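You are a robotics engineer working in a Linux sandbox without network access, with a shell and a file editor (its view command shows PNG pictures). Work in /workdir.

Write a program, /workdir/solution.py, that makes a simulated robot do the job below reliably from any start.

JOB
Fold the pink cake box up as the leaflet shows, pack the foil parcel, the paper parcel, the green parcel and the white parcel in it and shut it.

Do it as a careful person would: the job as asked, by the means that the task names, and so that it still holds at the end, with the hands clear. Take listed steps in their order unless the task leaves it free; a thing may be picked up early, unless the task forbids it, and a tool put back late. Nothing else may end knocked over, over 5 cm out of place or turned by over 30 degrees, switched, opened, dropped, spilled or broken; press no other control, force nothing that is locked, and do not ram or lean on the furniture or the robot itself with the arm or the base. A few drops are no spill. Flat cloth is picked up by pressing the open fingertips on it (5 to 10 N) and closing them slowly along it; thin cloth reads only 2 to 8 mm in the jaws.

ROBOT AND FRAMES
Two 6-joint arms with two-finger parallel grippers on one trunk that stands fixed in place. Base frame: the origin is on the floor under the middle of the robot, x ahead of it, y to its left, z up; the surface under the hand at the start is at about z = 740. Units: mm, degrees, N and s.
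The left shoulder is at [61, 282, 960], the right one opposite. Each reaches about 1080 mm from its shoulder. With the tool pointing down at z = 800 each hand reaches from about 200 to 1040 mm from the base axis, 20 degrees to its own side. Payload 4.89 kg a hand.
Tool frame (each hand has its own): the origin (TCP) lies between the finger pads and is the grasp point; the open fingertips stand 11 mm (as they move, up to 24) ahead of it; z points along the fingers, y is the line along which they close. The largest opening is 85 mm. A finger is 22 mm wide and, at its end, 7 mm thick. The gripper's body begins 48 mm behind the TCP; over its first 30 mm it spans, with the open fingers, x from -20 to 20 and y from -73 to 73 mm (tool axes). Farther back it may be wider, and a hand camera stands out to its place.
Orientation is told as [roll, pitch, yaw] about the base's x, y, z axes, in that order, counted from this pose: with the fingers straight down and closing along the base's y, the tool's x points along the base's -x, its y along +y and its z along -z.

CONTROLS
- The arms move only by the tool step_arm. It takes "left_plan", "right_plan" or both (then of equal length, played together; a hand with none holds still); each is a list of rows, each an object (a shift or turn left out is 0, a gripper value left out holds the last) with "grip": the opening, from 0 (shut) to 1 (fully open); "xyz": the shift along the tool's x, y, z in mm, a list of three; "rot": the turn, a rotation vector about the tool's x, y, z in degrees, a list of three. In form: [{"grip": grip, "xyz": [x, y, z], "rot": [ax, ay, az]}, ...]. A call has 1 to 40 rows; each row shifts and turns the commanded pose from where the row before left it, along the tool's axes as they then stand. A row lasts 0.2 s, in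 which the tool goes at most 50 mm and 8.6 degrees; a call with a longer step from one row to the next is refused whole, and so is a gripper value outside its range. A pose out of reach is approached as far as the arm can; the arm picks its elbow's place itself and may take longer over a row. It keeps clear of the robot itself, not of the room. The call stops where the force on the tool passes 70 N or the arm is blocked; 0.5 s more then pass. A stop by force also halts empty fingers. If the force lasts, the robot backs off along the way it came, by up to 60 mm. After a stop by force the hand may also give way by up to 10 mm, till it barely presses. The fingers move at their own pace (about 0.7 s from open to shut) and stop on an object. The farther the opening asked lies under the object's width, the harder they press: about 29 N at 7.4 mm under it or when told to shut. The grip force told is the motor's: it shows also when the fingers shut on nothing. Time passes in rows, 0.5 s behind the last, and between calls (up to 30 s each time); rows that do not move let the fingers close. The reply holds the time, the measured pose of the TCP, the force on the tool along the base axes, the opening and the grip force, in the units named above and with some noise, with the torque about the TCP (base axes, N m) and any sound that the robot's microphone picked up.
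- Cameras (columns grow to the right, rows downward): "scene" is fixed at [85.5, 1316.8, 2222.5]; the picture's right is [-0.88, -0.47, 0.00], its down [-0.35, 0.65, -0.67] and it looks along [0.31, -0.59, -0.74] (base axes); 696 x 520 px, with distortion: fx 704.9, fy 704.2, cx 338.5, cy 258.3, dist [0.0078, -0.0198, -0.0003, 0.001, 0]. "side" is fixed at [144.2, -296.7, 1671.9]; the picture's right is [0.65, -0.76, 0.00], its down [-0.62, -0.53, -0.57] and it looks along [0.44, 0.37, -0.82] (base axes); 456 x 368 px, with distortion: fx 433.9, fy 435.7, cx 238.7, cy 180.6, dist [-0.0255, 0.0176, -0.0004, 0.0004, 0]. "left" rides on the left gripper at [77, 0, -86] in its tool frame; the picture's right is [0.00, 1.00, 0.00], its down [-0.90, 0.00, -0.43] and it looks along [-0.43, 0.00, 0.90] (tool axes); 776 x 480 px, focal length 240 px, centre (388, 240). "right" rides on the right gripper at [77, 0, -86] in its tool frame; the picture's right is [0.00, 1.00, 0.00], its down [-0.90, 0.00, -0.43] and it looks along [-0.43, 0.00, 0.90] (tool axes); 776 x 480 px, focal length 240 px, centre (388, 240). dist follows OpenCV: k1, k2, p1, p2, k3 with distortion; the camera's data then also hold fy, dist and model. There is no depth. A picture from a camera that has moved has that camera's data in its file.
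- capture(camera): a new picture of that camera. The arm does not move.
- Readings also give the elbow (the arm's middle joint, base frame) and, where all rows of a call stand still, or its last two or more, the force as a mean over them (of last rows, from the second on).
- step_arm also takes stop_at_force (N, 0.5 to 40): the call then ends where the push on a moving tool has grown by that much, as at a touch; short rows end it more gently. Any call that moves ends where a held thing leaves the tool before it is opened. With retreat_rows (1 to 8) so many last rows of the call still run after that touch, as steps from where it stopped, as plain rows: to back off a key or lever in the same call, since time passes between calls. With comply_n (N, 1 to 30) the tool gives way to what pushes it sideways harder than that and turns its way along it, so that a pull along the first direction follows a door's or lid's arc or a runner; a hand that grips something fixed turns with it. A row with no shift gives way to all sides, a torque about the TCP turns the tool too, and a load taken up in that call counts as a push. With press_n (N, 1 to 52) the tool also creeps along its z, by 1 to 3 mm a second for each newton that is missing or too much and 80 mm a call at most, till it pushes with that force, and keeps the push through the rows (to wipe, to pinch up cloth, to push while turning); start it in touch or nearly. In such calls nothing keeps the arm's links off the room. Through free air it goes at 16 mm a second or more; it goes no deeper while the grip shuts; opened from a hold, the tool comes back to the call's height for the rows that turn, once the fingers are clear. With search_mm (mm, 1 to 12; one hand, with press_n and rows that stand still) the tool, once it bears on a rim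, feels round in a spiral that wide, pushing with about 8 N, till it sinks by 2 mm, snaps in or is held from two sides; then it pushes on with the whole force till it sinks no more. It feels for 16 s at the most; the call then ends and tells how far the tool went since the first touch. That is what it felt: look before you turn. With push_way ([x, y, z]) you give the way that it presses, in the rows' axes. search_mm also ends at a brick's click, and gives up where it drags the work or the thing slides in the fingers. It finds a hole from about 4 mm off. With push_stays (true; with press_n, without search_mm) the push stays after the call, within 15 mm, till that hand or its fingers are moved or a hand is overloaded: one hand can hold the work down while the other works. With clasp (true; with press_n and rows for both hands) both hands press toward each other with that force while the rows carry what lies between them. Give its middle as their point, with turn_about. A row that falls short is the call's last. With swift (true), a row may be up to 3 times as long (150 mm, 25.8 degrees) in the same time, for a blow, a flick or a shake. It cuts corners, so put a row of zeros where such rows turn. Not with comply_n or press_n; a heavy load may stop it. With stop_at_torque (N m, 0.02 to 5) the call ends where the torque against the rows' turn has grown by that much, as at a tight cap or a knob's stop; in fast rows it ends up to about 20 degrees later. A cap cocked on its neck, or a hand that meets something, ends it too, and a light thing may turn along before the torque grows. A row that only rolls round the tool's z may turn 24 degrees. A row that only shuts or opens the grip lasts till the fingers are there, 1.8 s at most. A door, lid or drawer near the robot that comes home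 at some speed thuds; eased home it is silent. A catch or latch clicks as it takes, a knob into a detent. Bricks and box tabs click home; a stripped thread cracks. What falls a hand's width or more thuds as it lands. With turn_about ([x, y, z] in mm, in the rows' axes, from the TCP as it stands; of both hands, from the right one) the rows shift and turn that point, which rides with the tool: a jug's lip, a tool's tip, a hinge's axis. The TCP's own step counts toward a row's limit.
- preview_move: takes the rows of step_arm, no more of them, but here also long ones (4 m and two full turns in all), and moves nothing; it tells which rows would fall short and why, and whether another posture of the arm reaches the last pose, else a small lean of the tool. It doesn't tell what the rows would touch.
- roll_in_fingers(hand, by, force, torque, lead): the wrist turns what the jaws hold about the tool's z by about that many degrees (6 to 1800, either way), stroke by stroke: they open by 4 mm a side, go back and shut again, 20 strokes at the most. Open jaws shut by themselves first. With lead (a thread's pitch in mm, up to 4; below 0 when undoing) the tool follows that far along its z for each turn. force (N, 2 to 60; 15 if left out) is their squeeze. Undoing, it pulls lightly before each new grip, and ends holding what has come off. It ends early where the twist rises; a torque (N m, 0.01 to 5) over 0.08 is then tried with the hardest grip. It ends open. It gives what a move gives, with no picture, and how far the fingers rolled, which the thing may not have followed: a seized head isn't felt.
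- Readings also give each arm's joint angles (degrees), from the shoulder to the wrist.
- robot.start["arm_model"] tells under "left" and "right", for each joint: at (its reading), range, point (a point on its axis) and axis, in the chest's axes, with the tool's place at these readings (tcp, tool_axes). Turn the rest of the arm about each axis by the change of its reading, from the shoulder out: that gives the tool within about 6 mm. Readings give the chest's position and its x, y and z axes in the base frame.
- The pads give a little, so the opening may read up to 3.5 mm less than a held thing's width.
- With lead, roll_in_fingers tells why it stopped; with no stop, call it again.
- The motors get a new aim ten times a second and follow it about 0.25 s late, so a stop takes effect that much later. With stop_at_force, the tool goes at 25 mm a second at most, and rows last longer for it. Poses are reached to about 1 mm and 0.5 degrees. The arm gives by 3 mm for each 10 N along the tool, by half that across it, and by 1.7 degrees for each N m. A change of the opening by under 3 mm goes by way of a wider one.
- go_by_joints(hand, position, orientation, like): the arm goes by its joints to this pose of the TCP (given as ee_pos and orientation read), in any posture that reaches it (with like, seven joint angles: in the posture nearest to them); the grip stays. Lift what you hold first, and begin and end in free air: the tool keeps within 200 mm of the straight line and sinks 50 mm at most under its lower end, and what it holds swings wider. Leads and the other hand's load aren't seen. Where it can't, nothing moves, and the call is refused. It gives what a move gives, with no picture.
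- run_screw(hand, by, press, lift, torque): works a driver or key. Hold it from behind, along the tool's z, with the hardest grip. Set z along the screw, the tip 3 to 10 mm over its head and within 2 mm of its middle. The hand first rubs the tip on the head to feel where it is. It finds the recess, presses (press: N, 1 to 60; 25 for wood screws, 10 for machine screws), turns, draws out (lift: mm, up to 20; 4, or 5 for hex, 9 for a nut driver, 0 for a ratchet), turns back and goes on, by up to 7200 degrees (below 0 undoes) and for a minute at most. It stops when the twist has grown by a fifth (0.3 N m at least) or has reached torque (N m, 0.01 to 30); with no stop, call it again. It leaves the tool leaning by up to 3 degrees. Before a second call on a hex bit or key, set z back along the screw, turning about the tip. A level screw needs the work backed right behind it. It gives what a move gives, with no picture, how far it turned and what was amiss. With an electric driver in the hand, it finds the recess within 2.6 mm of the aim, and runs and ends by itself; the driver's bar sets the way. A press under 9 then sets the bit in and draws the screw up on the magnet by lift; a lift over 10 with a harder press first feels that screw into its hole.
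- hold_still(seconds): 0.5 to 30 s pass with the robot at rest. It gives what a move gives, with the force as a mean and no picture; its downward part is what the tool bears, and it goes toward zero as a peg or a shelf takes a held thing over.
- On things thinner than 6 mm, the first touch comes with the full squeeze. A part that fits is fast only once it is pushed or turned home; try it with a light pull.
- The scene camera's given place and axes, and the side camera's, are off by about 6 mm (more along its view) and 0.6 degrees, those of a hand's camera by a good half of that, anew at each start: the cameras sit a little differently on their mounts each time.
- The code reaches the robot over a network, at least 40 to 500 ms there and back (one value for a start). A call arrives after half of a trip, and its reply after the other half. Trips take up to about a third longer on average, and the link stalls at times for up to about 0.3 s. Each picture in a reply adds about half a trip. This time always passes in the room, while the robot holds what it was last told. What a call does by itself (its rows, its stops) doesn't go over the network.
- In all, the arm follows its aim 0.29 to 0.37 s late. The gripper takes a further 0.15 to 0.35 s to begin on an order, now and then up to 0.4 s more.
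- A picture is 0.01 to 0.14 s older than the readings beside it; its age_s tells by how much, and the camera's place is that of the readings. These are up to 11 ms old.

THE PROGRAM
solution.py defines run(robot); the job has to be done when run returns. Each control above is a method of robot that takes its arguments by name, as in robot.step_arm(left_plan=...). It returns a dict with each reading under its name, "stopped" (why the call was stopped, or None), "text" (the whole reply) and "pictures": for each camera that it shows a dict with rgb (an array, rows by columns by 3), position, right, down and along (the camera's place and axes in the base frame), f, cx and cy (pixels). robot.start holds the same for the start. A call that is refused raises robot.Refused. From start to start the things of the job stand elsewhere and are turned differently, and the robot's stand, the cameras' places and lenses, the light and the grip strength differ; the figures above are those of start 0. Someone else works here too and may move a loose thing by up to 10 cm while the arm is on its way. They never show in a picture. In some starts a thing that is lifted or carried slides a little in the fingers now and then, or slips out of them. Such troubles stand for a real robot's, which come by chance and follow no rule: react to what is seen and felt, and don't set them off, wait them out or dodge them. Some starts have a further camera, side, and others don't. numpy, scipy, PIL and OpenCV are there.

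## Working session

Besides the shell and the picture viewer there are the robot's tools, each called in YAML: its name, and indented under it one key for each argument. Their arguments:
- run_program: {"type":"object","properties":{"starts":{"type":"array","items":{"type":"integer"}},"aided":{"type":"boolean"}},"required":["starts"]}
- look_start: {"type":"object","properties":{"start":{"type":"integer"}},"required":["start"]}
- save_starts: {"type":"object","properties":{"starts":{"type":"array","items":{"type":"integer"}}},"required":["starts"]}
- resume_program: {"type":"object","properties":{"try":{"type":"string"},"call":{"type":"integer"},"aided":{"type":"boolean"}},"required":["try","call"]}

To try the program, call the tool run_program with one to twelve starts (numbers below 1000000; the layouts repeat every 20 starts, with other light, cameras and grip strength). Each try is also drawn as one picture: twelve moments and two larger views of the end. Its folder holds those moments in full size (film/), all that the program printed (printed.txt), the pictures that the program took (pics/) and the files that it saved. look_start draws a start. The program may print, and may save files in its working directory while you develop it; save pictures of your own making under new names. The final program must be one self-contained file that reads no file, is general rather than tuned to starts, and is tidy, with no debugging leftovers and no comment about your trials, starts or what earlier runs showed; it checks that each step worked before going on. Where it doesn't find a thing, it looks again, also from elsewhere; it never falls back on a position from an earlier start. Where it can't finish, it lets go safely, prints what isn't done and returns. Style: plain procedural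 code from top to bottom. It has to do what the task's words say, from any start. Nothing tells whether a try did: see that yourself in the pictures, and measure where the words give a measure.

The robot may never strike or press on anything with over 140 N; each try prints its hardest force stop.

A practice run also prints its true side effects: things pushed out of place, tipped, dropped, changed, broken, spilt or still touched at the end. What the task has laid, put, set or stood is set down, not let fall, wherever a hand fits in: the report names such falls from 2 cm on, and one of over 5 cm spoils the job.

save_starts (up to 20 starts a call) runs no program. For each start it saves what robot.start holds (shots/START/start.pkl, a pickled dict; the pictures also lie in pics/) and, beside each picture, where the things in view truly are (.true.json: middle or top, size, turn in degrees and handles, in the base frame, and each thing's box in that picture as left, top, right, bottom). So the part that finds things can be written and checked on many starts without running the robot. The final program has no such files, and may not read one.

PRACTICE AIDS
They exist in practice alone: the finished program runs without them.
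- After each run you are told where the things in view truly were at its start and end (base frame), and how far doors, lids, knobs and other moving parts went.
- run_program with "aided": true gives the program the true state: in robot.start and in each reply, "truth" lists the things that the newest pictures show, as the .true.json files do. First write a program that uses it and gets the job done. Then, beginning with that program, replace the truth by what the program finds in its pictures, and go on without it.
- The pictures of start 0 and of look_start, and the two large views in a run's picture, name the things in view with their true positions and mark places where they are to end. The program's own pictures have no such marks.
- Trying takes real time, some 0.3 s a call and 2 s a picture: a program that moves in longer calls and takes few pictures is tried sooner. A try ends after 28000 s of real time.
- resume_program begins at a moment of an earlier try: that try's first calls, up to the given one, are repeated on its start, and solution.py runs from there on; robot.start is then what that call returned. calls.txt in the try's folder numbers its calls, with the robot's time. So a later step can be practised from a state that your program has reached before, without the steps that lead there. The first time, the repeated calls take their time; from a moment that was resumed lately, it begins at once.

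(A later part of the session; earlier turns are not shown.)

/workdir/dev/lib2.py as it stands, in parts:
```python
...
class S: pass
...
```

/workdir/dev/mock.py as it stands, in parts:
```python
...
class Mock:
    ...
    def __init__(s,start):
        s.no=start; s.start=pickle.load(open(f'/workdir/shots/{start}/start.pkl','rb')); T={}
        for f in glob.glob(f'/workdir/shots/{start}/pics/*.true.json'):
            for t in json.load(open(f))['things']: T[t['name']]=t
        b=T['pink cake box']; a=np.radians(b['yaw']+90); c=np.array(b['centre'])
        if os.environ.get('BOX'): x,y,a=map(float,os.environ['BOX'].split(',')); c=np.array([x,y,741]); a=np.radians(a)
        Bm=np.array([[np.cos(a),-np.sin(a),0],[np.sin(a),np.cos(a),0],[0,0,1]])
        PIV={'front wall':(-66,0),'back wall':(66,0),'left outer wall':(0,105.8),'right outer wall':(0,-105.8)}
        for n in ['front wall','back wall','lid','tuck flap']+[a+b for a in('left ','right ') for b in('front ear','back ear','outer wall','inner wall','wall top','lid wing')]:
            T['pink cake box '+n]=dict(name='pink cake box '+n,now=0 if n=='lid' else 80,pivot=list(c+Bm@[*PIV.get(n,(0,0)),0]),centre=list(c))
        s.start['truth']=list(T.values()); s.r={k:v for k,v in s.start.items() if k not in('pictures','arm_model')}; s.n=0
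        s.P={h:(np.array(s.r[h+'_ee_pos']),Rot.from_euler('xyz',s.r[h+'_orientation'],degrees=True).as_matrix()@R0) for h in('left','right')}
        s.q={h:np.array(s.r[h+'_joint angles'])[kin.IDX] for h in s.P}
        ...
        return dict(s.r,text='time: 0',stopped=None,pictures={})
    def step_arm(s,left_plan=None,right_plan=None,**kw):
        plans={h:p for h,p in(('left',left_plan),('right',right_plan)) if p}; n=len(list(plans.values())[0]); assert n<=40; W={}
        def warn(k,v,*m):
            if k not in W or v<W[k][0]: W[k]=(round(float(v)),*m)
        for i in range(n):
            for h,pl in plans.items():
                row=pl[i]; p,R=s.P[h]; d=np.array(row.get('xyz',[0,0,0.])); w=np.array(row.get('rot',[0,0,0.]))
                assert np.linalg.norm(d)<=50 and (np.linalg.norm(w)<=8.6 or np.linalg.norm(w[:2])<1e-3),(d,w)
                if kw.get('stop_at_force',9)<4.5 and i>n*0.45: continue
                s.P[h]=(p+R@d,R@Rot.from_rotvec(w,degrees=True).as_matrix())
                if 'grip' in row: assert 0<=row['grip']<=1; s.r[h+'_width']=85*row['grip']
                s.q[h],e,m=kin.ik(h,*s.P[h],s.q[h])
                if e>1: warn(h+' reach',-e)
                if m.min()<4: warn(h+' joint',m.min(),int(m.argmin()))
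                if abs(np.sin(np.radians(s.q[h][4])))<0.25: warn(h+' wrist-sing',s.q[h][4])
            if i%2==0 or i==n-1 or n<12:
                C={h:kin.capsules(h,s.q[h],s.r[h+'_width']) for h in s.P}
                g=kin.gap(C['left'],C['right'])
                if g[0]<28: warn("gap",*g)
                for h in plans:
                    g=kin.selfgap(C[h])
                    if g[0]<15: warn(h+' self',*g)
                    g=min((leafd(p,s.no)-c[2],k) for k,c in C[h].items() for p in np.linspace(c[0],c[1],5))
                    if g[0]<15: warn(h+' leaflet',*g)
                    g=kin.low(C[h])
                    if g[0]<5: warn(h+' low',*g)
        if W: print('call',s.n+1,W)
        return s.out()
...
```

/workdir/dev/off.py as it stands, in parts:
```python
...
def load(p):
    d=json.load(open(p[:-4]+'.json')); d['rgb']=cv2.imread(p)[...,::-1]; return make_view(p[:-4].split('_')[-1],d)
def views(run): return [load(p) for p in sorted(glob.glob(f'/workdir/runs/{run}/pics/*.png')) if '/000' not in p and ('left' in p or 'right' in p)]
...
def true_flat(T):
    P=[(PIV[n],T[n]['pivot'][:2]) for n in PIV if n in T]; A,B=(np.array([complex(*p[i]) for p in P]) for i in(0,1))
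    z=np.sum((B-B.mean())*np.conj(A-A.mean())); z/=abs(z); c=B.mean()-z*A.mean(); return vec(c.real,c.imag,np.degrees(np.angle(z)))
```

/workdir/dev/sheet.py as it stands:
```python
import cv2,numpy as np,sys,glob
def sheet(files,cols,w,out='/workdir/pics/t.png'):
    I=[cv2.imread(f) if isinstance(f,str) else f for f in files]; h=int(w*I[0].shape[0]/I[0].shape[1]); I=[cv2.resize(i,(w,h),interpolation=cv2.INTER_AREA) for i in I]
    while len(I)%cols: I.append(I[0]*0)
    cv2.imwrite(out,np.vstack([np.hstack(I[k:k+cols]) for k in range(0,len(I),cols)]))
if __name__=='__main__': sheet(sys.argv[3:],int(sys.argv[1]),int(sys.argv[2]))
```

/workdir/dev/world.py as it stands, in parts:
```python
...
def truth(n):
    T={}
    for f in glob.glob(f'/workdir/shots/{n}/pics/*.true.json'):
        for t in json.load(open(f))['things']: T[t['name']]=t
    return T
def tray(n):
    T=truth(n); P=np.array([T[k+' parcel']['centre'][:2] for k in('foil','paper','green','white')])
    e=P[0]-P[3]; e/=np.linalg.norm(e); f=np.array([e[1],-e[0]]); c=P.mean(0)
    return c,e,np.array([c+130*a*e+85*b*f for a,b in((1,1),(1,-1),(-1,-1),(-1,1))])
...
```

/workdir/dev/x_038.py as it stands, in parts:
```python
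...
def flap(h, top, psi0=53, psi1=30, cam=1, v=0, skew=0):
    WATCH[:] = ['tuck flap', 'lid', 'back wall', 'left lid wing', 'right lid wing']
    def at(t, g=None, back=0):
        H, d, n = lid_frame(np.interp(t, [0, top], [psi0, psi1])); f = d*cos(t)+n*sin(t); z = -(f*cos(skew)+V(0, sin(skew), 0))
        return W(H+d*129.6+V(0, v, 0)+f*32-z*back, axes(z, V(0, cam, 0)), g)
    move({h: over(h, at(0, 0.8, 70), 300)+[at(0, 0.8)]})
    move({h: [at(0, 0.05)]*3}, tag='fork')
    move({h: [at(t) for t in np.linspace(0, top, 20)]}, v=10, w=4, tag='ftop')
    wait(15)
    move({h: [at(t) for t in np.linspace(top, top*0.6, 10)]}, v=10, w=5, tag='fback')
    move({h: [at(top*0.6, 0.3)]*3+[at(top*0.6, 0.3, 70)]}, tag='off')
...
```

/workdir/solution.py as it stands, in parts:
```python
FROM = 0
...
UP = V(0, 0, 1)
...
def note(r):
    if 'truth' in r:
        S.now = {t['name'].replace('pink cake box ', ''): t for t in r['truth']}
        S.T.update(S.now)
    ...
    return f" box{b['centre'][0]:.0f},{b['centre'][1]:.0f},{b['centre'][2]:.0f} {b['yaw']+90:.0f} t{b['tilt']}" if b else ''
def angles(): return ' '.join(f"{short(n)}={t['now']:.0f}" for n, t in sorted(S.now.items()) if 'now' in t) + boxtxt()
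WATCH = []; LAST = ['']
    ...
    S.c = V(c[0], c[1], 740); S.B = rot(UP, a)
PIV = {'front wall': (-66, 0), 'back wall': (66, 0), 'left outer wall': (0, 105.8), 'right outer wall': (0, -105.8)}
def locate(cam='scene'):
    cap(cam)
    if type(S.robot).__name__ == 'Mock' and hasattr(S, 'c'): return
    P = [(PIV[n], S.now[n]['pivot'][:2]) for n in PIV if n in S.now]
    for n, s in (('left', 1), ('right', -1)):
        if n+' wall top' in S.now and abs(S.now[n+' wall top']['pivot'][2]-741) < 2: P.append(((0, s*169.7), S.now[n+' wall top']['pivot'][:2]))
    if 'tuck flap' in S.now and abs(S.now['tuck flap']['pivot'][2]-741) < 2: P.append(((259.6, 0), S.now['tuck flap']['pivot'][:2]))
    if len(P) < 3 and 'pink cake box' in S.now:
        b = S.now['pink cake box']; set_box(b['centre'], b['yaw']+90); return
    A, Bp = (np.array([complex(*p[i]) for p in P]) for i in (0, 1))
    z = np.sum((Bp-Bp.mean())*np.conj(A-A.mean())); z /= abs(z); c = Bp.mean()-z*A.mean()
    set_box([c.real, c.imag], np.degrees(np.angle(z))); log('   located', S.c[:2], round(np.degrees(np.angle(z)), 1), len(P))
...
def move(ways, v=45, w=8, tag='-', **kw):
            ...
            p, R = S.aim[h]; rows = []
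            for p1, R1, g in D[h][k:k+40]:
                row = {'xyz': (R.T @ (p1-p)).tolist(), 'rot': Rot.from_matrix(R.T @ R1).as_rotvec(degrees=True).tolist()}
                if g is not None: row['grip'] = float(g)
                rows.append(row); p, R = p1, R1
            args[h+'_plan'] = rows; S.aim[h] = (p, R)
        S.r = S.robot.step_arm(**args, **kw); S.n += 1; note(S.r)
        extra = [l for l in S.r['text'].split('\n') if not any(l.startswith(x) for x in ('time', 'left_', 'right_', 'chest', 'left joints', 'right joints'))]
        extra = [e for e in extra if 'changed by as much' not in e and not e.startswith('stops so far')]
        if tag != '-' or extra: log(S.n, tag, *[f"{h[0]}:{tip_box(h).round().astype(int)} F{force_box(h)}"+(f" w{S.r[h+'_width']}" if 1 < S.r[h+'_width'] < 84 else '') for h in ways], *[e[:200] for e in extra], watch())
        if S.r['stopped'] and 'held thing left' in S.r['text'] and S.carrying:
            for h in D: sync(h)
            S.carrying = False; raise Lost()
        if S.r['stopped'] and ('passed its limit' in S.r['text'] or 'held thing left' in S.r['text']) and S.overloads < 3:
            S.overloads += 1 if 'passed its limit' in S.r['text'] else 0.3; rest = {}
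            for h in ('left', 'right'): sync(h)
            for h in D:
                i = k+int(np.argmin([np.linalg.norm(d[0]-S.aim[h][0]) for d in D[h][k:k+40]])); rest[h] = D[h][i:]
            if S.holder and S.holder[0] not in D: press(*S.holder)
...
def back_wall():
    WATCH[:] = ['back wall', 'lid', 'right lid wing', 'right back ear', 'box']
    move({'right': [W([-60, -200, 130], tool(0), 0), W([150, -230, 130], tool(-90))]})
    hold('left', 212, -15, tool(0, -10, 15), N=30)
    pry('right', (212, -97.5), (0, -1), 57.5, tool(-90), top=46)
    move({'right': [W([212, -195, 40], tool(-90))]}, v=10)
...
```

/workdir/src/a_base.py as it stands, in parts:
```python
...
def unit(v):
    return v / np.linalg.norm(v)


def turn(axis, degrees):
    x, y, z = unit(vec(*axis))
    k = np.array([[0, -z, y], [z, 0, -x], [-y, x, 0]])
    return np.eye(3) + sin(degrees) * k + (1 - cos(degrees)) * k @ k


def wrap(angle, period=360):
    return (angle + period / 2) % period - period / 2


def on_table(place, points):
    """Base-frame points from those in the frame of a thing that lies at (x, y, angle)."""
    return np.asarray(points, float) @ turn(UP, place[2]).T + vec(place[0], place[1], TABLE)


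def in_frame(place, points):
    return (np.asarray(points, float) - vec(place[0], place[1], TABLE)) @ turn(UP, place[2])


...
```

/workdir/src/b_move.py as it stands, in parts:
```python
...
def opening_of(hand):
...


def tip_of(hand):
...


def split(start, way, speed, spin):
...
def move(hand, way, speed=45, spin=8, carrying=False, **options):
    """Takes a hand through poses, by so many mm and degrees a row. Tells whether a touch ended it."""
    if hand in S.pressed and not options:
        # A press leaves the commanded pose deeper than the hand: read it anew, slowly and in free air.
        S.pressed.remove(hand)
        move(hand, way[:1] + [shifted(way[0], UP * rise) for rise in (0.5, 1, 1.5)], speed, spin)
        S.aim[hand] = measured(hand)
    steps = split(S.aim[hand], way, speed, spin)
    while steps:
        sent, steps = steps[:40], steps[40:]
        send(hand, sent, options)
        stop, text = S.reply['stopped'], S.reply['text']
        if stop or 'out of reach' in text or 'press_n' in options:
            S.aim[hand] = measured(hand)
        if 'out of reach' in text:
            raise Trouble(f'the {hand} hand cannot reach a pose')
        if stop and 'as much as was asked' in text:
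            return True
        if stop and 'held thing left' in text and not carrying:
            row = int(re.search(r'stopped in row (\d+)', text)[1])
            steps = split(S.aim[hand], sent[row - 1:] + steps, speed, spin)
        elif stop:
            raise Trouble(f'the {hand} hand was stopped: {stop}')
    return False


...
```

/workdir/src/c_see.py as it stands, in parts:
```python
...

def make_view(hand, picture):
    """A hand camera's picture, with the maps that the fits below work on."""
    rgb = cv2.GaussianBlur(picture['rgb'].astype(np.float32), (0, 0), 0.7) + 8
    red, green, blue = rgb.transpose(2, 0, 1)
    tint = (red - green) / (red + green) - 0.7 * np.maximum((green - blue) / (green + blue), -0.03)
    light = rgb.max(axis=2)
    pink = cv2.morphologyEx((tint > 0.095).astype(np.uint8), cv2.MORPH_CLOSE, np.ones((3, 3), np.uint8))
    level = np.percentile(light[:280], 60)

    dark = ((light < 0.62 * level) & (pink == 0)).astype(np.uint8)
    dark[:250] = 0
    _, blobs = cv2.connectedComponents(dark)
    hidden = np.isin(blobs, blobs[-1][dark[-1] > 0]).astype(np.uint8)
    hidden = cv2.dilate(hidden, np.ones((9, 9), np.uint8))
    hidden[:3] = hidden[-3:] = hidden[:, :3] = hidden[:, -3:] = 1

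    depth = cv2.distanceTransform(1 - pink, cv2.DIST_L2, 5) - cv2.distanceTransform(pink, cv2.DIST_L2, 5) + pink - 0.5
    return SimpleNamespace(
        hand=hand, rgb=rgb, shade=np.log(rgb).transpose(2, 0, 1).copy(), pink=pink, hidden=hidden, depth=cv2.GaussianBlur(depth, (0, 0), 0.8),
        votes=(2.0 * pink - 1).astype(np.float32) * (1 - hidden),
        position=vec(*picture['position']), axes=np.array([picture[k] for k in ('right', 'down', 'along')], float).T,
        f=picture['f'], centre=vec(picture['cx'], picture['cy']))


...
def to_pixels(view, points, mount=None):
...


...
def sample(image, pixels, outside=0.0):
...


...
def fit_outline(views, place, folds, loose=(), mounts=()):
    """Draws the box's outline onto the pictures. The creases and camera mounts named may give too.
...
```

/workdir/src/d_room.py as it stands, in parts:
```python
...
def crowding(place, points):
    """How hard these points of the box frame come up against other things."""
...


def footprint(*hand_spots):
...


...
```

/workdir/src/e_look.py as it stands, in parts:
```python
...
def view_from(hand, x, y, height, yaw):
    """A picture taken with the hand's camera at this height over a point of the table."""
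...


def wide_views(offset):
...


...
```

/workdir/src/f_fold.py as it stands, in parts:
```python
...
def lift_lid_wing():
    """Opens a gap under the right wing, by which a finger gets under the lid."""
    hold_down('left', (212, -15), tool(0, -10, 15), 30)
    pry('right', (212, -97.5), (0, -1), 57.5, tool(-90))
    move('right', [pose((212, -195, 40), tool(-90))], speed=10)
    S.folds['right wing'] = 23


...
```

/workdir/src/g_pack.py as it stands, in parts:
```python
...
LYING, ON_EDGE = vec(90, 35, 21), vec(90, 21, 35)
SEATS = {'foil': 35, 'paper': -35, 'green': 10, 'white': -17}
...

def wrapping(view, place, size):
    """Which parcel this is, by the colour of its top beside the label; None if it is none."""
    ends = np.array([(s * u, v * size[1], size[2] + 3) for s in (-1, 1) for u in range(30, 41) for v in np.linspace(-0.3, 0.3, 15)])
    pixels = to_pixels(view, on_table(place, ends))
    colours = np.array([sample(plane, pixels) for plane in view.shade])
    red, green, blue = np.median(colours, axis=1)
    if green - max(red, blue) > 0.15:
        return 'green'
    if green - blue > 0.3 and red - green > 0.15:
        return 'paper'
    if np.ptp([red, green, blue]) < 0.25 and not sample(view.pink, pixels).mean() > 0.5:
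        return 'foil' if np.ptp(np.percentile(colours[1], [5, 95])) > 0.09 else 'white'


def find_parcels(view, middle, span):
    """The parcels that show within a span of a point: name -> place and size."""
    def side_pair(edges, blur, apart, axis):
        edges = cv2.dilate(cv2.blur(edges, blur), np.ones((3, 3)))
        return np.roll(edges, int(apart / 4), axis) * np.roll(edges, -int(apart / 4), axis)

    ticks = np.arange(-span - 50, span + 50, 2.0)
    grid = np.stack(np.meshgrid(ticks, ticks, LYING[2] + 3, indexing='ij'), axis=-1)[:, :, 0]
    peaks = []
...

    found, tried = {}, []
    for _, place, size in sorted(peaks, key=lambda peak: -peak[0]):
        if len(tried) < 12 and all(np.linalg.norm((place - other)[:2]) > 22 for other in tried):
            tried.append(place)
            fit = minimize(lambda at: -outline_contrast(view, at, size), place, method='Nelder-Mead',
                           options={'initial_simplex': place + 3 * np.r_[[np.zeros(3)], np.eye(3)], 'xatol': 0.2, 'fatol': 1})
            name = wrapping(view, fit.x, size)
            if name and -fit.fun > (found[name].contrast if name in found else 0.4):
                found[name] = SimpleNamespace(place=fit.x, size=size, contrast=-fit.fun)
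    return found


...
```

View /workdir/pics/t.png

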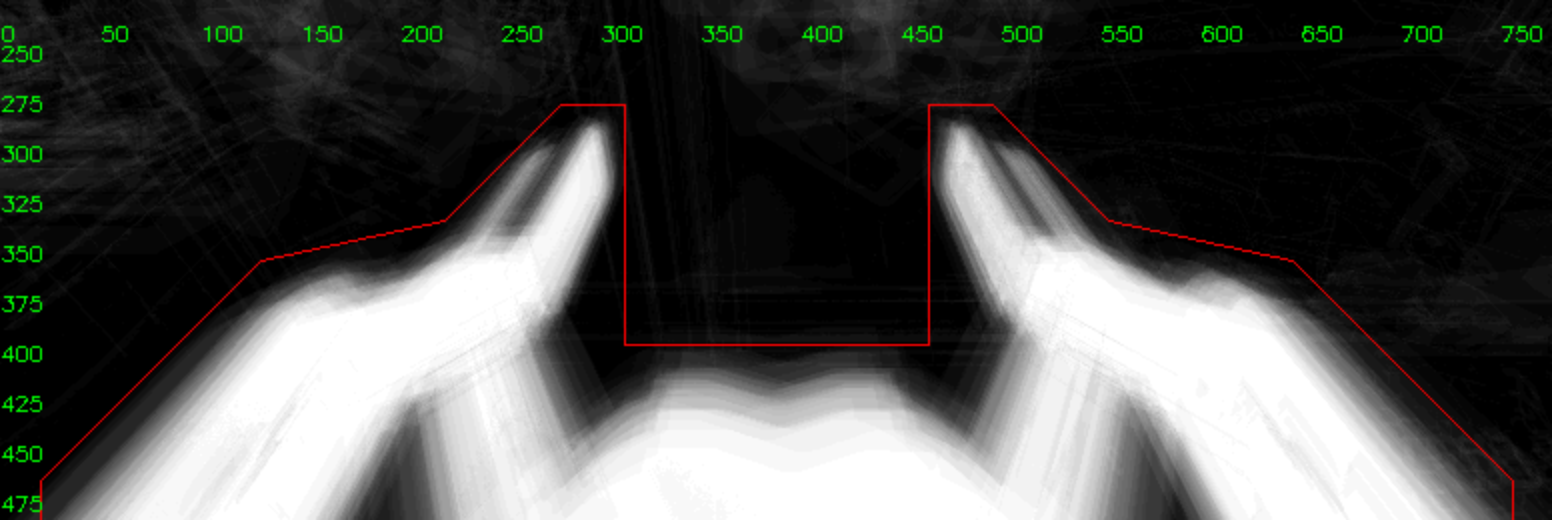

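```bash
cd /workdir; python3 - <<'E'
s=open('/workdir/src/c_see.py').read()
a=s.index("    light = rgb.max(axis=2)\n"); b=s.index("    depth = cv2.distanceTransform")
s=s[:a]+"""    pink = cv2.morphologyEx((tint > 0.095).astype(np.uint8), cv2.MORPH_CLOSE, np.ones((3, 3), np.uint8))
    hidden = np.ones_like(pink)
    hidden[3:-3, 3:-3] = 0
    cv2.fillPoly(hidden, [np.array([(picture['cx'] + s * dx, y) for s in (-1, 1) for dx, y in OPEN_GRIPPER[::s]], np.int32)], 1)
"""+s[b:]
s=s.replace("def make_view(","""# Half of the open gripper as its own camera sees it: pixels from the middle column, and rows.
OPEN_GRIPPER = [(0, 392), (85, 392), (76, 330), (76, 272), (108, 272), (166, 330), (258, 350), (380, 480)]


def make_view(""")
open('/workdir/src/c_see.py','w').write(s)
E
cat > dev/pf.py <<'E'
exec(open('/workdir/dev/off.py').read())
def feats(view,place):
    def g(us,vs): return np.array([sample(p,to_pixels(view,on_table(place,np.array([(u,v,24) for u in us for v in vs])))) for p in view.shade])
    e=g([s*u for s in(-1,1) for u in range(30,41)],np.linspace(-10,10,15)); l=g(range(-20,21),np.linspace(-6,6,7))
    e2=g([s*u for s in(-1,1) for u in range(30,38)],np.linspace(-8,8,15))
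    return f"rgb{np.exp(np.median(e,1)).round()} spread{np.ptp(np.percentile(e[1],[5,95])):.2f} {np.ptp(np.percentile(e2[1],[5,95])):.2f} rel{np.percentile(e[1],10)-np.percentile(l[1],85):.2f} lab{np.exp(np.percentile(l,85,axis=1)).round()}"
for s in (3,8,12,13,15,17):
    A=views(f'039_start{s}'); V=[A[i] for i in (0,1,2,4,5)]; T=json.load(open(f'/workdir/runs/039_start{s}/truth.json'))
    S.mount={'left':np.zeros(6),'right':np.zeros(6)}
    S.place,S.folds,S.mount,sh=fit_outline(V,true_flat(T),{},(),('left','right'))
    for v in (A[0],A[3]):
        P=find_parcels(v,vec(580,-150),270)
        print(s,*[f"{k} {(p.place[:2]-T[k+' parcel']['centre'][:2]).round(1)} {wrap(p.place[2]-T[k+' parcel']['yaw'],180):.1f} c{p.contrast:.2f} w{p.size[1]:.0f} |" for k,p in sorted(P.items())])
        for k in('foil','white'): t=T[k+' parcel']; print('     ',k,feats(v,(*t['centre'][:2],t['yaw'])))
E
python3 dev/pf.py
```

```text
3 foil [ -22.3 -185.3] -3.3 c0.99 w35 | green [ 0.4 -0.7] 0.4 c0.97 w35 | paper [0.3 0.2] 0.7 c0.98 w35 |
      foil rgb[185. 184. 182.] spread0.33 0.31 rel-0.14 lab[203. 194. 170.]
      white rgb[203. 198. 188.] spread0.13 0.06 rel-0.02 lab[201. 192. 164.]
3 foil [ -22.6 -184.8] -2.9 c0.98 w35 | green [-2.3 -0.1] 1.0 c0.90 w35 | paper [0.3 0.6] 0.1 c0.96 w35 |
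      foil rgb[154. 153. 153.] spread1.66 1.66 rel-1.43 lab[228. 218. 186.]
      white rgb[213. 208. 198.] spread0.12 0.10 rel-0.02 lab[214. 202. 168.]
8 foil [ 2. -1.] -0.3 c0.98 w35 | green [ 0.1 -1. ] -0.2 c0.96 w35 | paper [ 0.7 -0.4] 0.0 c0.99 w35 | white [0.4 0.3] -0.1 c0.99 w35 |
      foil rgb[190. 179. 166.] spread0.18 0.18 rel-0.37 lab[238. 228. 190.]
      white rgb[245. 231. 213.] spread0.06 0.05 rel-0.02 lab[248. 229. 187.]
8 foil [ 1.3 -0.7] 0.2 c0.95 w35 | green [-1.3 -0.1] 0.5 c0.91 w35 | paper [0.5 0. ] 0.2 c0.99 w35 | white [-0.1 -0.4] 0.3 c0.96 w35 |
      foil rgb[166. 157. 146.] spread0.26 0.23 rel-0.40 lab[230. 210. 168.]
      white rgb[220. 207. 190.] spread0.04 0.04 rel-0.01 lab[225. 205. 164.]
12 foil [ 1.9 -1.1] -3.0 c0.91 w35 | green [ 2.4 -1.7] -0.4 c0.97 w35 | paper [ 2.7 -1.7] 1.0 c0.98 w35 | white [ 1.7 -1.2] -0.6 c1.00 w35 |
      foil rgb[241. 239. 235.] spread0.43 0.40 rel-0.22 lab[226. 220. 195.]
      white rgb[262. 261. 245.] spread0.02 0.01 rel-0.01 lab[261. 261. 224.]
12 foil [2.1 0.7] 0.6 c0.98 w35 | green [1.1 0.1] 0.2 c0.94 w35 | paper [2.  0.1] 0.9 c0.98 w35 | white [-0.  -0.1] -0.5 c0.99 w35 |
      foil rgb[243. 242. 238.] spread0.26 0.25 rel-0.16 lab[245. 240. 209.]
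      white rgb[253. 250. 235.] spread0.02 0.02 rel-0.01 lab[257. 250. 207.]
13 foil [ 0.8 -1.6] -0.3 c1.00 w35 | green [ 0.2 -0.2] -0.1 c0.93 w35 | paper [ 1.2 -0.9] 0.4 c0.98 w35 | white [ 0.2 -0.6] -0.4 c0.99 w35 |
      foil rgb[127. 123. 120.] spread0.30 0.31 rel-0.51 lab[208. 197. 166.]
      white rgb[190. 183. 171.] spread0.08 0.04 rel-0.02 lab[193. 182. 155.]
13 foil [0.5 0.3] 0.5 c0.98 w35 | green [0.7 0.4] -0.4 c0.86 w35 | paper [ 0.4 -0.1] -0.0 c0.96 w35 |
      foil rgb[128. 125. 122.] spread0.49 0.53 rel-0.66 lab[237. 223. 182.]
      white rgb[200. 192. 180.] spread0.10 0.08 rel-0.04 lab[207. 193. 161.]
15 foil [-0.3 -0.2] 0.4 c0.92 w35 | green [ 0.7 -0.9] -0.0 c0.97 w35 | paper [-1.1 -2.7] -0.5 c0.94 w35 | white [0.8 0.1] 0.2 c1.00 w35 |
      foil rgb[167. 160. 152.] spread0.32 0.19 rel-0.48 lab[254. 247. 206.]
      white rgb[239. 228. 207.] spread0.02 0.01 rel0.01 lab[241. 224. 182.]
15 foil [38.6 56. ] -85.5 c0.46 w35 |
      foil rgb[13. 12. 12.] spread5.23 5.19 rel-5.50 lab[254. 245. 201.]
      white rgb[234. 223. 203.] spread5.44 5.44 rel-5.40 lab[240. 221. 174.]
17 foil [ 1.5 -1.8] -1.0 c0.97 w35 | green [ 0.7 -1.1] -1.0 c0.93 w35 | paper [ 1.2 -1.1] -1.6 c0.98 w35 | white [ 0.6 -0.9] 0.2 c0.99 w35 |
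      foil rgb[208. 203. 196.] spread0.45 0.40 rel-0.41 lab[256. 255. 223.]
      white rgb[262. 256. 238.] spread0.03 0.03 rel-0.00 lab[260. 254. 211.]
17 foil [0.5 0.2] 0.1 c0.74 w35 | green [ 0.3 -0.1] -0.4 c0.97 w35 | paper [0.3 0.5] -1.0 c0.98 w35 | white [-0.   0.1] -0.1 c0.99 w35 |
      foil rgb[207. 204. 197.] spread5.57 5.55 rel-5.56 lab[262. 261. 213.]
      white rgb[253. 245. 227.] spread0.03 0.02 rel-0.01 lab[258. 244. 197.]
```

```bash
cd /workdir; python3 - <<'E'
s=open('/workdir/src/g_pack.py').read()
a=s.index("def wrapping("); b=s.index("def find_parcels")
s=s[:a]+'''def wrapping(view, place, size):
    """Which parcel this is, by its top beside the label; None if it is none. Foil has parts darker than the label."""
    def colours(along, across):
        patch = np.array([(u, v * size[1], size[2] + 3) for u in along for v in np.linspace(-across, across, 11)])
        return np.array([sample(plane, to_pixels(view, on_table(place, patch))) for plane in view.shade])

    ends, label = colours([*range(-39, -29), *range(30, 40)], 0.27), colours(range(-20, 21), 0.17)
    red, green, blue = np.median(ends, axis=1)
    if green - max(red, blue) > 0.15:
        return 'green'
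    if green - blue > 0.3 and red - green > 0.15:
        return 'paper'
    if abs(red - green) < 0.16 and abs(green - blue) < 0.2:
        return 'foil' if np.percentile(ends[1], 10) < np.percentile(label[1], 85) - 0.08 else 'white'


'''+s[b:]
s=s.replace("if name in found else 0.4)","if name in found else 0.6)")
open('/workdir/src/g_pack.py','w').write(s)
E
cat > dev/hook.py <<'E'


# ======================= development hooks (not part of the final program)
import json, pickle, base64, zlib, time, traceback
np.set_printoptions(precision=1, suppress=True, linewidth=200)
LOG = open('log.txt', 'w')
def log(*a): print(*a, file=LOG, flush=True)
D = SimpleNamespace(n=FROM, T={}, shown={}, k=0, pics=[], t0=time.time(), skipping=RESUME is not None, tag='')
NAMES = {'tuck flap': 'flap', 'left lid wing': 'left wing', 'right lid wing': 'right wing'}
def short(n): return ''.join(w[0] for w in n.split()).upper() if n not in ('lid', 'flap') else n.upper()
def note(r):
    if 'truth' in r:
        D.now = {NAMES.get(n, n): t for t in r['truth'] for n in [t['name'].replace('pink cake box ', '')]}
        D.T.update(D.now)
PIV = {'front wall': (-66, 0), 'back wall': (66, 0), 'left outer wall': (0, 105.8), 'right outer wall': (0, -105.8)}
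def true_place(T):
    P = [(PIV[n], T[n]['pivot'][:2]) for n in PIV if n in T and 'pivot' in T[n]]
    if len(P) < 2:
        b = T.get('pink cake box'); return b and vec(*b['centre'][:2], wrap(b['yaw'] + 90))
    A, B = (np.array([complex(*p[i]) for p in P]) for i in (0, 1))
    z = np.sum((B - B.mean()) * np.conj(A - A.mean())); z /= abs(z); c = B.mean() - z * A.mean()
    return vec(c.real, c.imag, np.degrees(np.angle(z)))
def changes():
    out = []
    for n, t in sorted(D.T.items()):
        if 'now' in t and abs(t['now'] - D.shown.get(n, 0)) >= 3: D.shown[n] = t['now']; out.append(f"{short(n)}={t['now']:.0f}")
        if 'parcel' in n and np.linalg.norm(vec(*t['centre']) - D.shown.get(n, vec(*t['centre']))) > 4 or 'parcel' in n and n not in D.shown:
            D.shown[n] = vec(*t['centre']); out.append(f"{n[0]}{in_frame(S.place, t['centre']).round().astype(int)}{wrap(t['yaw'] - S.place[2], 180):.0f}")
    b = D.T.get('pink cake box')
    if b:
        p = vec(*b['centre'], wrap(b['yaw'] + 90))
        if np.abs(p - D.shown.get('box', 0)).max() >= 2: D.shown['box'] = p; out.append(f"box{p.round().astype(int)}")
    return ' '.join(out)
class Spy:
    def __init__(s, robot): s.r = robot; s.Refused = robot.Refused; s.start = robot.start
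    def step_arm(s, **kw):
        r = s.r.step_arm(**kw); D.n += 1; note(r); S.reply = r; h = 'left' if 'left_plan' in kw else 'right'
        extra = [l for l in r['text'].split('\n') if not l.startswith(('time', 'left_', 'right_', 'chest', 'stops so far'))]
        extra = ['TOUCH' if 'as much as was asked' in e else 'SLIP' if 'held thing left' in e else e[:170] for e in extra]
        c = changes(); tip = tip_of(h); w = opening_of(h)
        if c or extra or tip[2] < 200:
            log(D.n, f"{h[0]}{tip.round().astype(int)} F{(vec(*r[h + '_wrist_force']) @ turn(UP, S.place[2])).round().astype(int)}" + (f" w{w}" if 1 < w < 84 else ''), *extra, c)
        return r
    def hold_still(s, **kw):
        r = s.r.hold_still(**kw); D.n += 1; note(r); return r
    def capture(s, **kw):
        r = s.r.capture(**kw); D.n += 1; note(r); D.pics.append((D.n, kw['camera'], getattr(D, 'now', {}))); return r
def watched(name):
    inner = globals()[name]
    def outer(*a):
        if D.skipping: return
        first = len(D.pics); before = (S.place.copy(), dict(S.folds)); t = time.process_time()
        try:
            return inner(*a)
        finally:
            T = {k: v for _, _, now in D.pics[first:] for k, v in now.items()}; tp = true_place(T)
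            txt = ''
            if tp is not None:
                txt = f"err{S.place - tp} " + ' '.join(f"{short(n)}={S.folds[n]:.0f}/{T[n]['now']:.0f}" for n in S.folds if n in T and 'now' in T[n] and (abs(S.folds[n] - T[n]['now']) > 4 or (a and n in a[0])))
            log(D.n, f"== {name} {S.place} {txt} share{getattr(D, 'share', 0):.2f} cpu{time.process_time() - t:.1f}", changes())
            with open('looks.pkl', 'ab') as f: pickle.dump(dict(name=name, args=a, pics=[p[:2] for p in D.pics[first:]], T=T, place=tp, before=before, mount=S.mount, after=(S.place.copy(), dict(S.folds))), f)
            if USE_TRUTH and tp is not None and name == 'look':
                S.place = tp; S.folds.update({n: D.T[n]['now'] for n in S.folds if n in D.T and 'now' in D.T[n] and (n in T or a and n in a[0])})
    globals()[name] = outer
watched('survey'); watched('look')
_fit = fit_outline
def fit_outline(*a, **k):
    r = _fit(*a, **k); D.share = r[3]; return r
_find = find_parcels
def find_parcels(view, middle, span):
    P = _find(view, middle, span); T = D.pics[-1][2]
    log(D.n, '   parcels', *[f"{k}:" + (f"{p.place[:2] - T[k + ' parcel']['centre'][:2]}{wrap(p.place[2] - T[k + ' parcel']['yaw'], 180):.0f}" if k + ' parcel' in T else f"at{p.place}") + f" c{p.contrast:.2f}" + ' EDGE' * int(p.size[1] < 30) for k, p in P.items()])
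    with open('looks.pkl', 'ab') as f: pickle.dump(dict(name='parcels', args=(middle, span), pics=[D.pics[-1][:2]], T=T, mount=S.mount), f)
    return P
_park = park
def park(hand):
    if not D.skipping: _park(hand)
_insist = insist
def insist(what, is_done, act, check):
    D.k += 1
    if D.skipping and D.k < RESUME[0]: return
    D.skipping = False
    if STOP is not None and D.k >= STOP: raise SystemExit
    state = {k: v for k, v in vars(S).items() if k not in ('robot', 'views')}; state['reply'] = {k: v for k, v in S.reply.items() if k not in ('pictures', 'truth', 'arm_model')}
    with open('states.pkl', 'ab') as f: pickle.dump((D.k, D.n, what, state, D.T), f)
    log(f"#{D.k} call {D.n} t{time.time() - D.t0:.0f} {what}")
    def acting(): log('  act'); act()
    _insist(what, is_done, acting, check)
_print = print
def print(*a, **k):
    _print(*a, **k)
    if 'file' not in k: _print('PRINT', *a, file=LOG, flush=True)
_run = run
def run(robot):
    global measured, survey
    spy = Spy(robot); note(robot.start)
    if RESUME:
        state, D.T = pickle.loads(zlib.decompress(base64.b64decode(RESUME[1]))); spy.start = state['reply']
        def survey(): vars(S).update(state)
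    try: _run(spy)
    except SystemExit: log('STOPPED')
    except Exception: log(traceback.format_exc()); raise
    log(f"end t{time.time() - D.t0:.0f}", ' '.join(f"{short(n)}={t['now']:.0f}" for n, t in sorted(D.T.items()) if 'now' in t))
E
cat > mk <<'E'
#!/usr/bin/env python3
"""mk final | mk [truth] [stop=K] [from=RUN:K]"""
import sys, glob, pickle, base64, zlib
src = ''.join(open(f).read() for f in sorted(glob.glob('/workdir/src/*.py')))
A = dict((a.split('=') + [''])[:2] for a in sys.argv[1:])
if 'final' not in A:
    resume, n = None, 0
    if 'from' in A:
        run, k = A['from'].split(':'); f = open(glob.glob(f'/workdir/runs/{run}*/states.pkl')[0], 'rb')
        while True:
            kk, n, what, state, T = pickle.load(f)
            if kk == int(k): break
        resume = (kk, base64.b64encode(zlib.compress(pickle.dumps((state, T)))).decode()); print('resume at call', n, what)
    src += f"\n\nFROM, USE_TRUTH, STOP = {n}, {'truth' in A}, {A.get('stop')}\nRESUME = {resume!r}\n" + open('/workdir/dev/hook.py').read()
open('/workdir/solution.py', 'w').write(src)
E
chmod +x mk
cat > dev/mock2.py <<'E'
"""kinematic dry run of the final program, with made-up perception"""
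import sys,os,glob; sys.path.insert(0,'/workdir/dev')
import numpy as np, mock, world, kin
for f in sorted(glob.glob('/workdir/src/*.py')): exec(compile(open(f).read(),f,'exec'))
np.set_printoptions(precision=0,suppress=True,linewidth=200)
LAY={0:(616,230,-9),1:(466,247,55),2:(435,213,-25),3:(491,273,7),4:(575,193,-23),5:(451,199,-1),6:(550,264,16),7:(567,245,99),8:(494,174,2),9:(479,164,-30),10:(551,243,125),11:(482,299,-13),12:(512,260,-31),13:(422,107,-34),14:(470,261,-18),15:(450,220,-21),16:(555,188,102),17:(409,170,-16),18:(545,197,90),19:(557,260,-26)}
class M(mock.Mock):
    def step_arm(s,**kw):
        import io,contextlib
        b=io.StringIO()
        with contextlib.redirect_stdout(b): r=super().step_arm(**kw)
        fr=[f for f in __import__('inspect').stack() if '/src/' in f.filename and 'b_move' not in f.filename][0]
        if b.getvalue(): print('  ',WHAT[0],'|',fr.function,fr.lineno,b.getvalue().split(' ',2)[2].strip())
        if kw.get('stop_at_force',9)<4.5 and fr.function not in('pack','spread_pair','nudge_green'): r.update(stopped='x',text='as much as was asked')
        if fr.function=='roll_inner_wall' and 'press_n' in kw: r['text']='click'
        for h in('left','right'):
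            if h+'_plan' in kw and kw[h+'_plan'][-1].get('grip') is not None:
                w={'carry_by_front_wall':2,'pinch_side_wall':6.8,'pack':35}.get(fr.function,0); s.r[h+'_width']=r[h+'_width']=max(w,r[h+'_width']) if r[h+'_width']<w else r[h+'_width']
        return r
WHAT=['']
def snap(hand): return None
def survey():
    wide_views(0); x,y,_=on_table(LAY[N],(70,0,0)); view_from('left',x-110,y,470,0); view_from('left',min(x,560),y+110,450,-90); park('left')
    S.place=vec(*LAY[N]); S.front=(0,{17:274,12:326,3:326}.get(N,230))
    m=np.zeros(CELLS.shape[:2],np.uint8); P=lambda p:np.round((np.asarray(p)[:,::-1]-[-400,160])/4).astype(np.int32)
    cv2.fillPoly(m,[P(world.tray(N)[2])],1); l=np.reshape(mock.LEAF[N],(2,2)); e=unit(l[1]-l[0]); n=vec(e[1],-e[0])*200
    cv2.fillPoly(m,[P([l[0],l[1],l[1]+n,l[0]+n])],1); m=cv2.dilate(m,np.ones((7,7),np.uint8)); S.room=4*cv2.distanceTransform(1-m,cv2.DIST_L2,5)
def measure_box(views,place,creases): return S.place,S.folds,1
def to_plane(*a): return np.zeros((1,3))
def find_parcels(view,middle,span):
    T=world.truth(N)
    if span==110:
        P={k:SimpleNamespace(place=np.r_[on_table(S.place,(4,v,0))[:2],0]) for k,v in IN.items()}; return P
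    return {k:SimpleNamespace(place=vec(*T[k+' parcel']['centre'][:2],T[k+' parcel']['yaw']),size=LYING) for k in SEATS}
_insist=insist
def insist(what,is_done,act,check):
    WHAT[0]=what
    def acting():
        act()
        if what.startswith('pack'): k=what.split()[2]; IN[k]=SEATS[k]
        if act is spread_pair: IN.update(foil=74,paper=-74)
        if act is nudge_green: IN.update(green=37)
    _insist(what,is_done,acting,check)
_fr=free_route
def free_route(a,b):
    r=_fr(a,b); P=footprint(); print('   route',a,'->',b,'mid',r[12],'crowd',np.array([crowding(p,P) for p in r[::4]])); return r
for N in map(int,sys.argv[1:]):
    print('layout',N); IN={}; run(M(N))
E
time python3 dev/mock2.py 18
```

```text
layout 18
   route [545. 178.  90.] -> [480. 240. -20.] mid [428. 172.  35.] crowd [224.   4.  49.   0.   0.   0.   0.]
   route [479. 241. -20.] -> [510. 280.   0.] mid [493. 260. -10.] crowd [0. 0. 0. 0. 0. 0. 0.]
   move the box to where the hands can work on it | view_from 13 {'right reach': (-21,), 'right joint': (-9, 2)}
   move the box to where the hands can work on it | view_from 13 {'right reach': (-21,), 'right joint': (-9, 2)}
   fold in the left ears | view_from 13 {'right reach': (-21,), 'right joint': (-9, 2)}
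   fold in the left ears | view_from 13 {'right reach': (-21,), 'right joint': (-9, 2)}
   fold in the right ears | view_from 13 {'right reach': (-21,), 'right joint': (-9, 2)}
   fold in the right ears | view_from 13 {'right reach': (-21,), 'right joint': (-9, 2)}
   raise the left wall | view_from 13 {'right reach': (-21,), 'right joint': (-9, 2)}
   raise the left wall | view_from 13 {'right reach': (-21,), 'right joint': (-9, 2)}
   raise the right wall | view_from 13 {'right reach': (-21,), 'right joint': (-9, 2)}
   raise the right wall | view_from 13 {'right reach': (-21,), 'right joint': (-9, 2)}
   lock the right wall | view_from 13 {'right reach': (-21,), 'right joint': (-9, 2)}
   lock the right wall | view_from 13 {'right reach': (-21,), 'right joint': (-9, 2)}
   route [510. 280.   0.] -> [520. 200.   0.] mid [515. 240.   0.] crowd [0. 0. 0. 0. 0. 0. 0.]
   route [520. 200.   0.] -> [470. 165.  10.] mid [495. 182.   5.] crowd [0. 0. 0. 0. 0. 0. 0.]
The box is folded, packed and shut.
real	0m25.950s
user	0m24.824s
sys	0m0.164s
```

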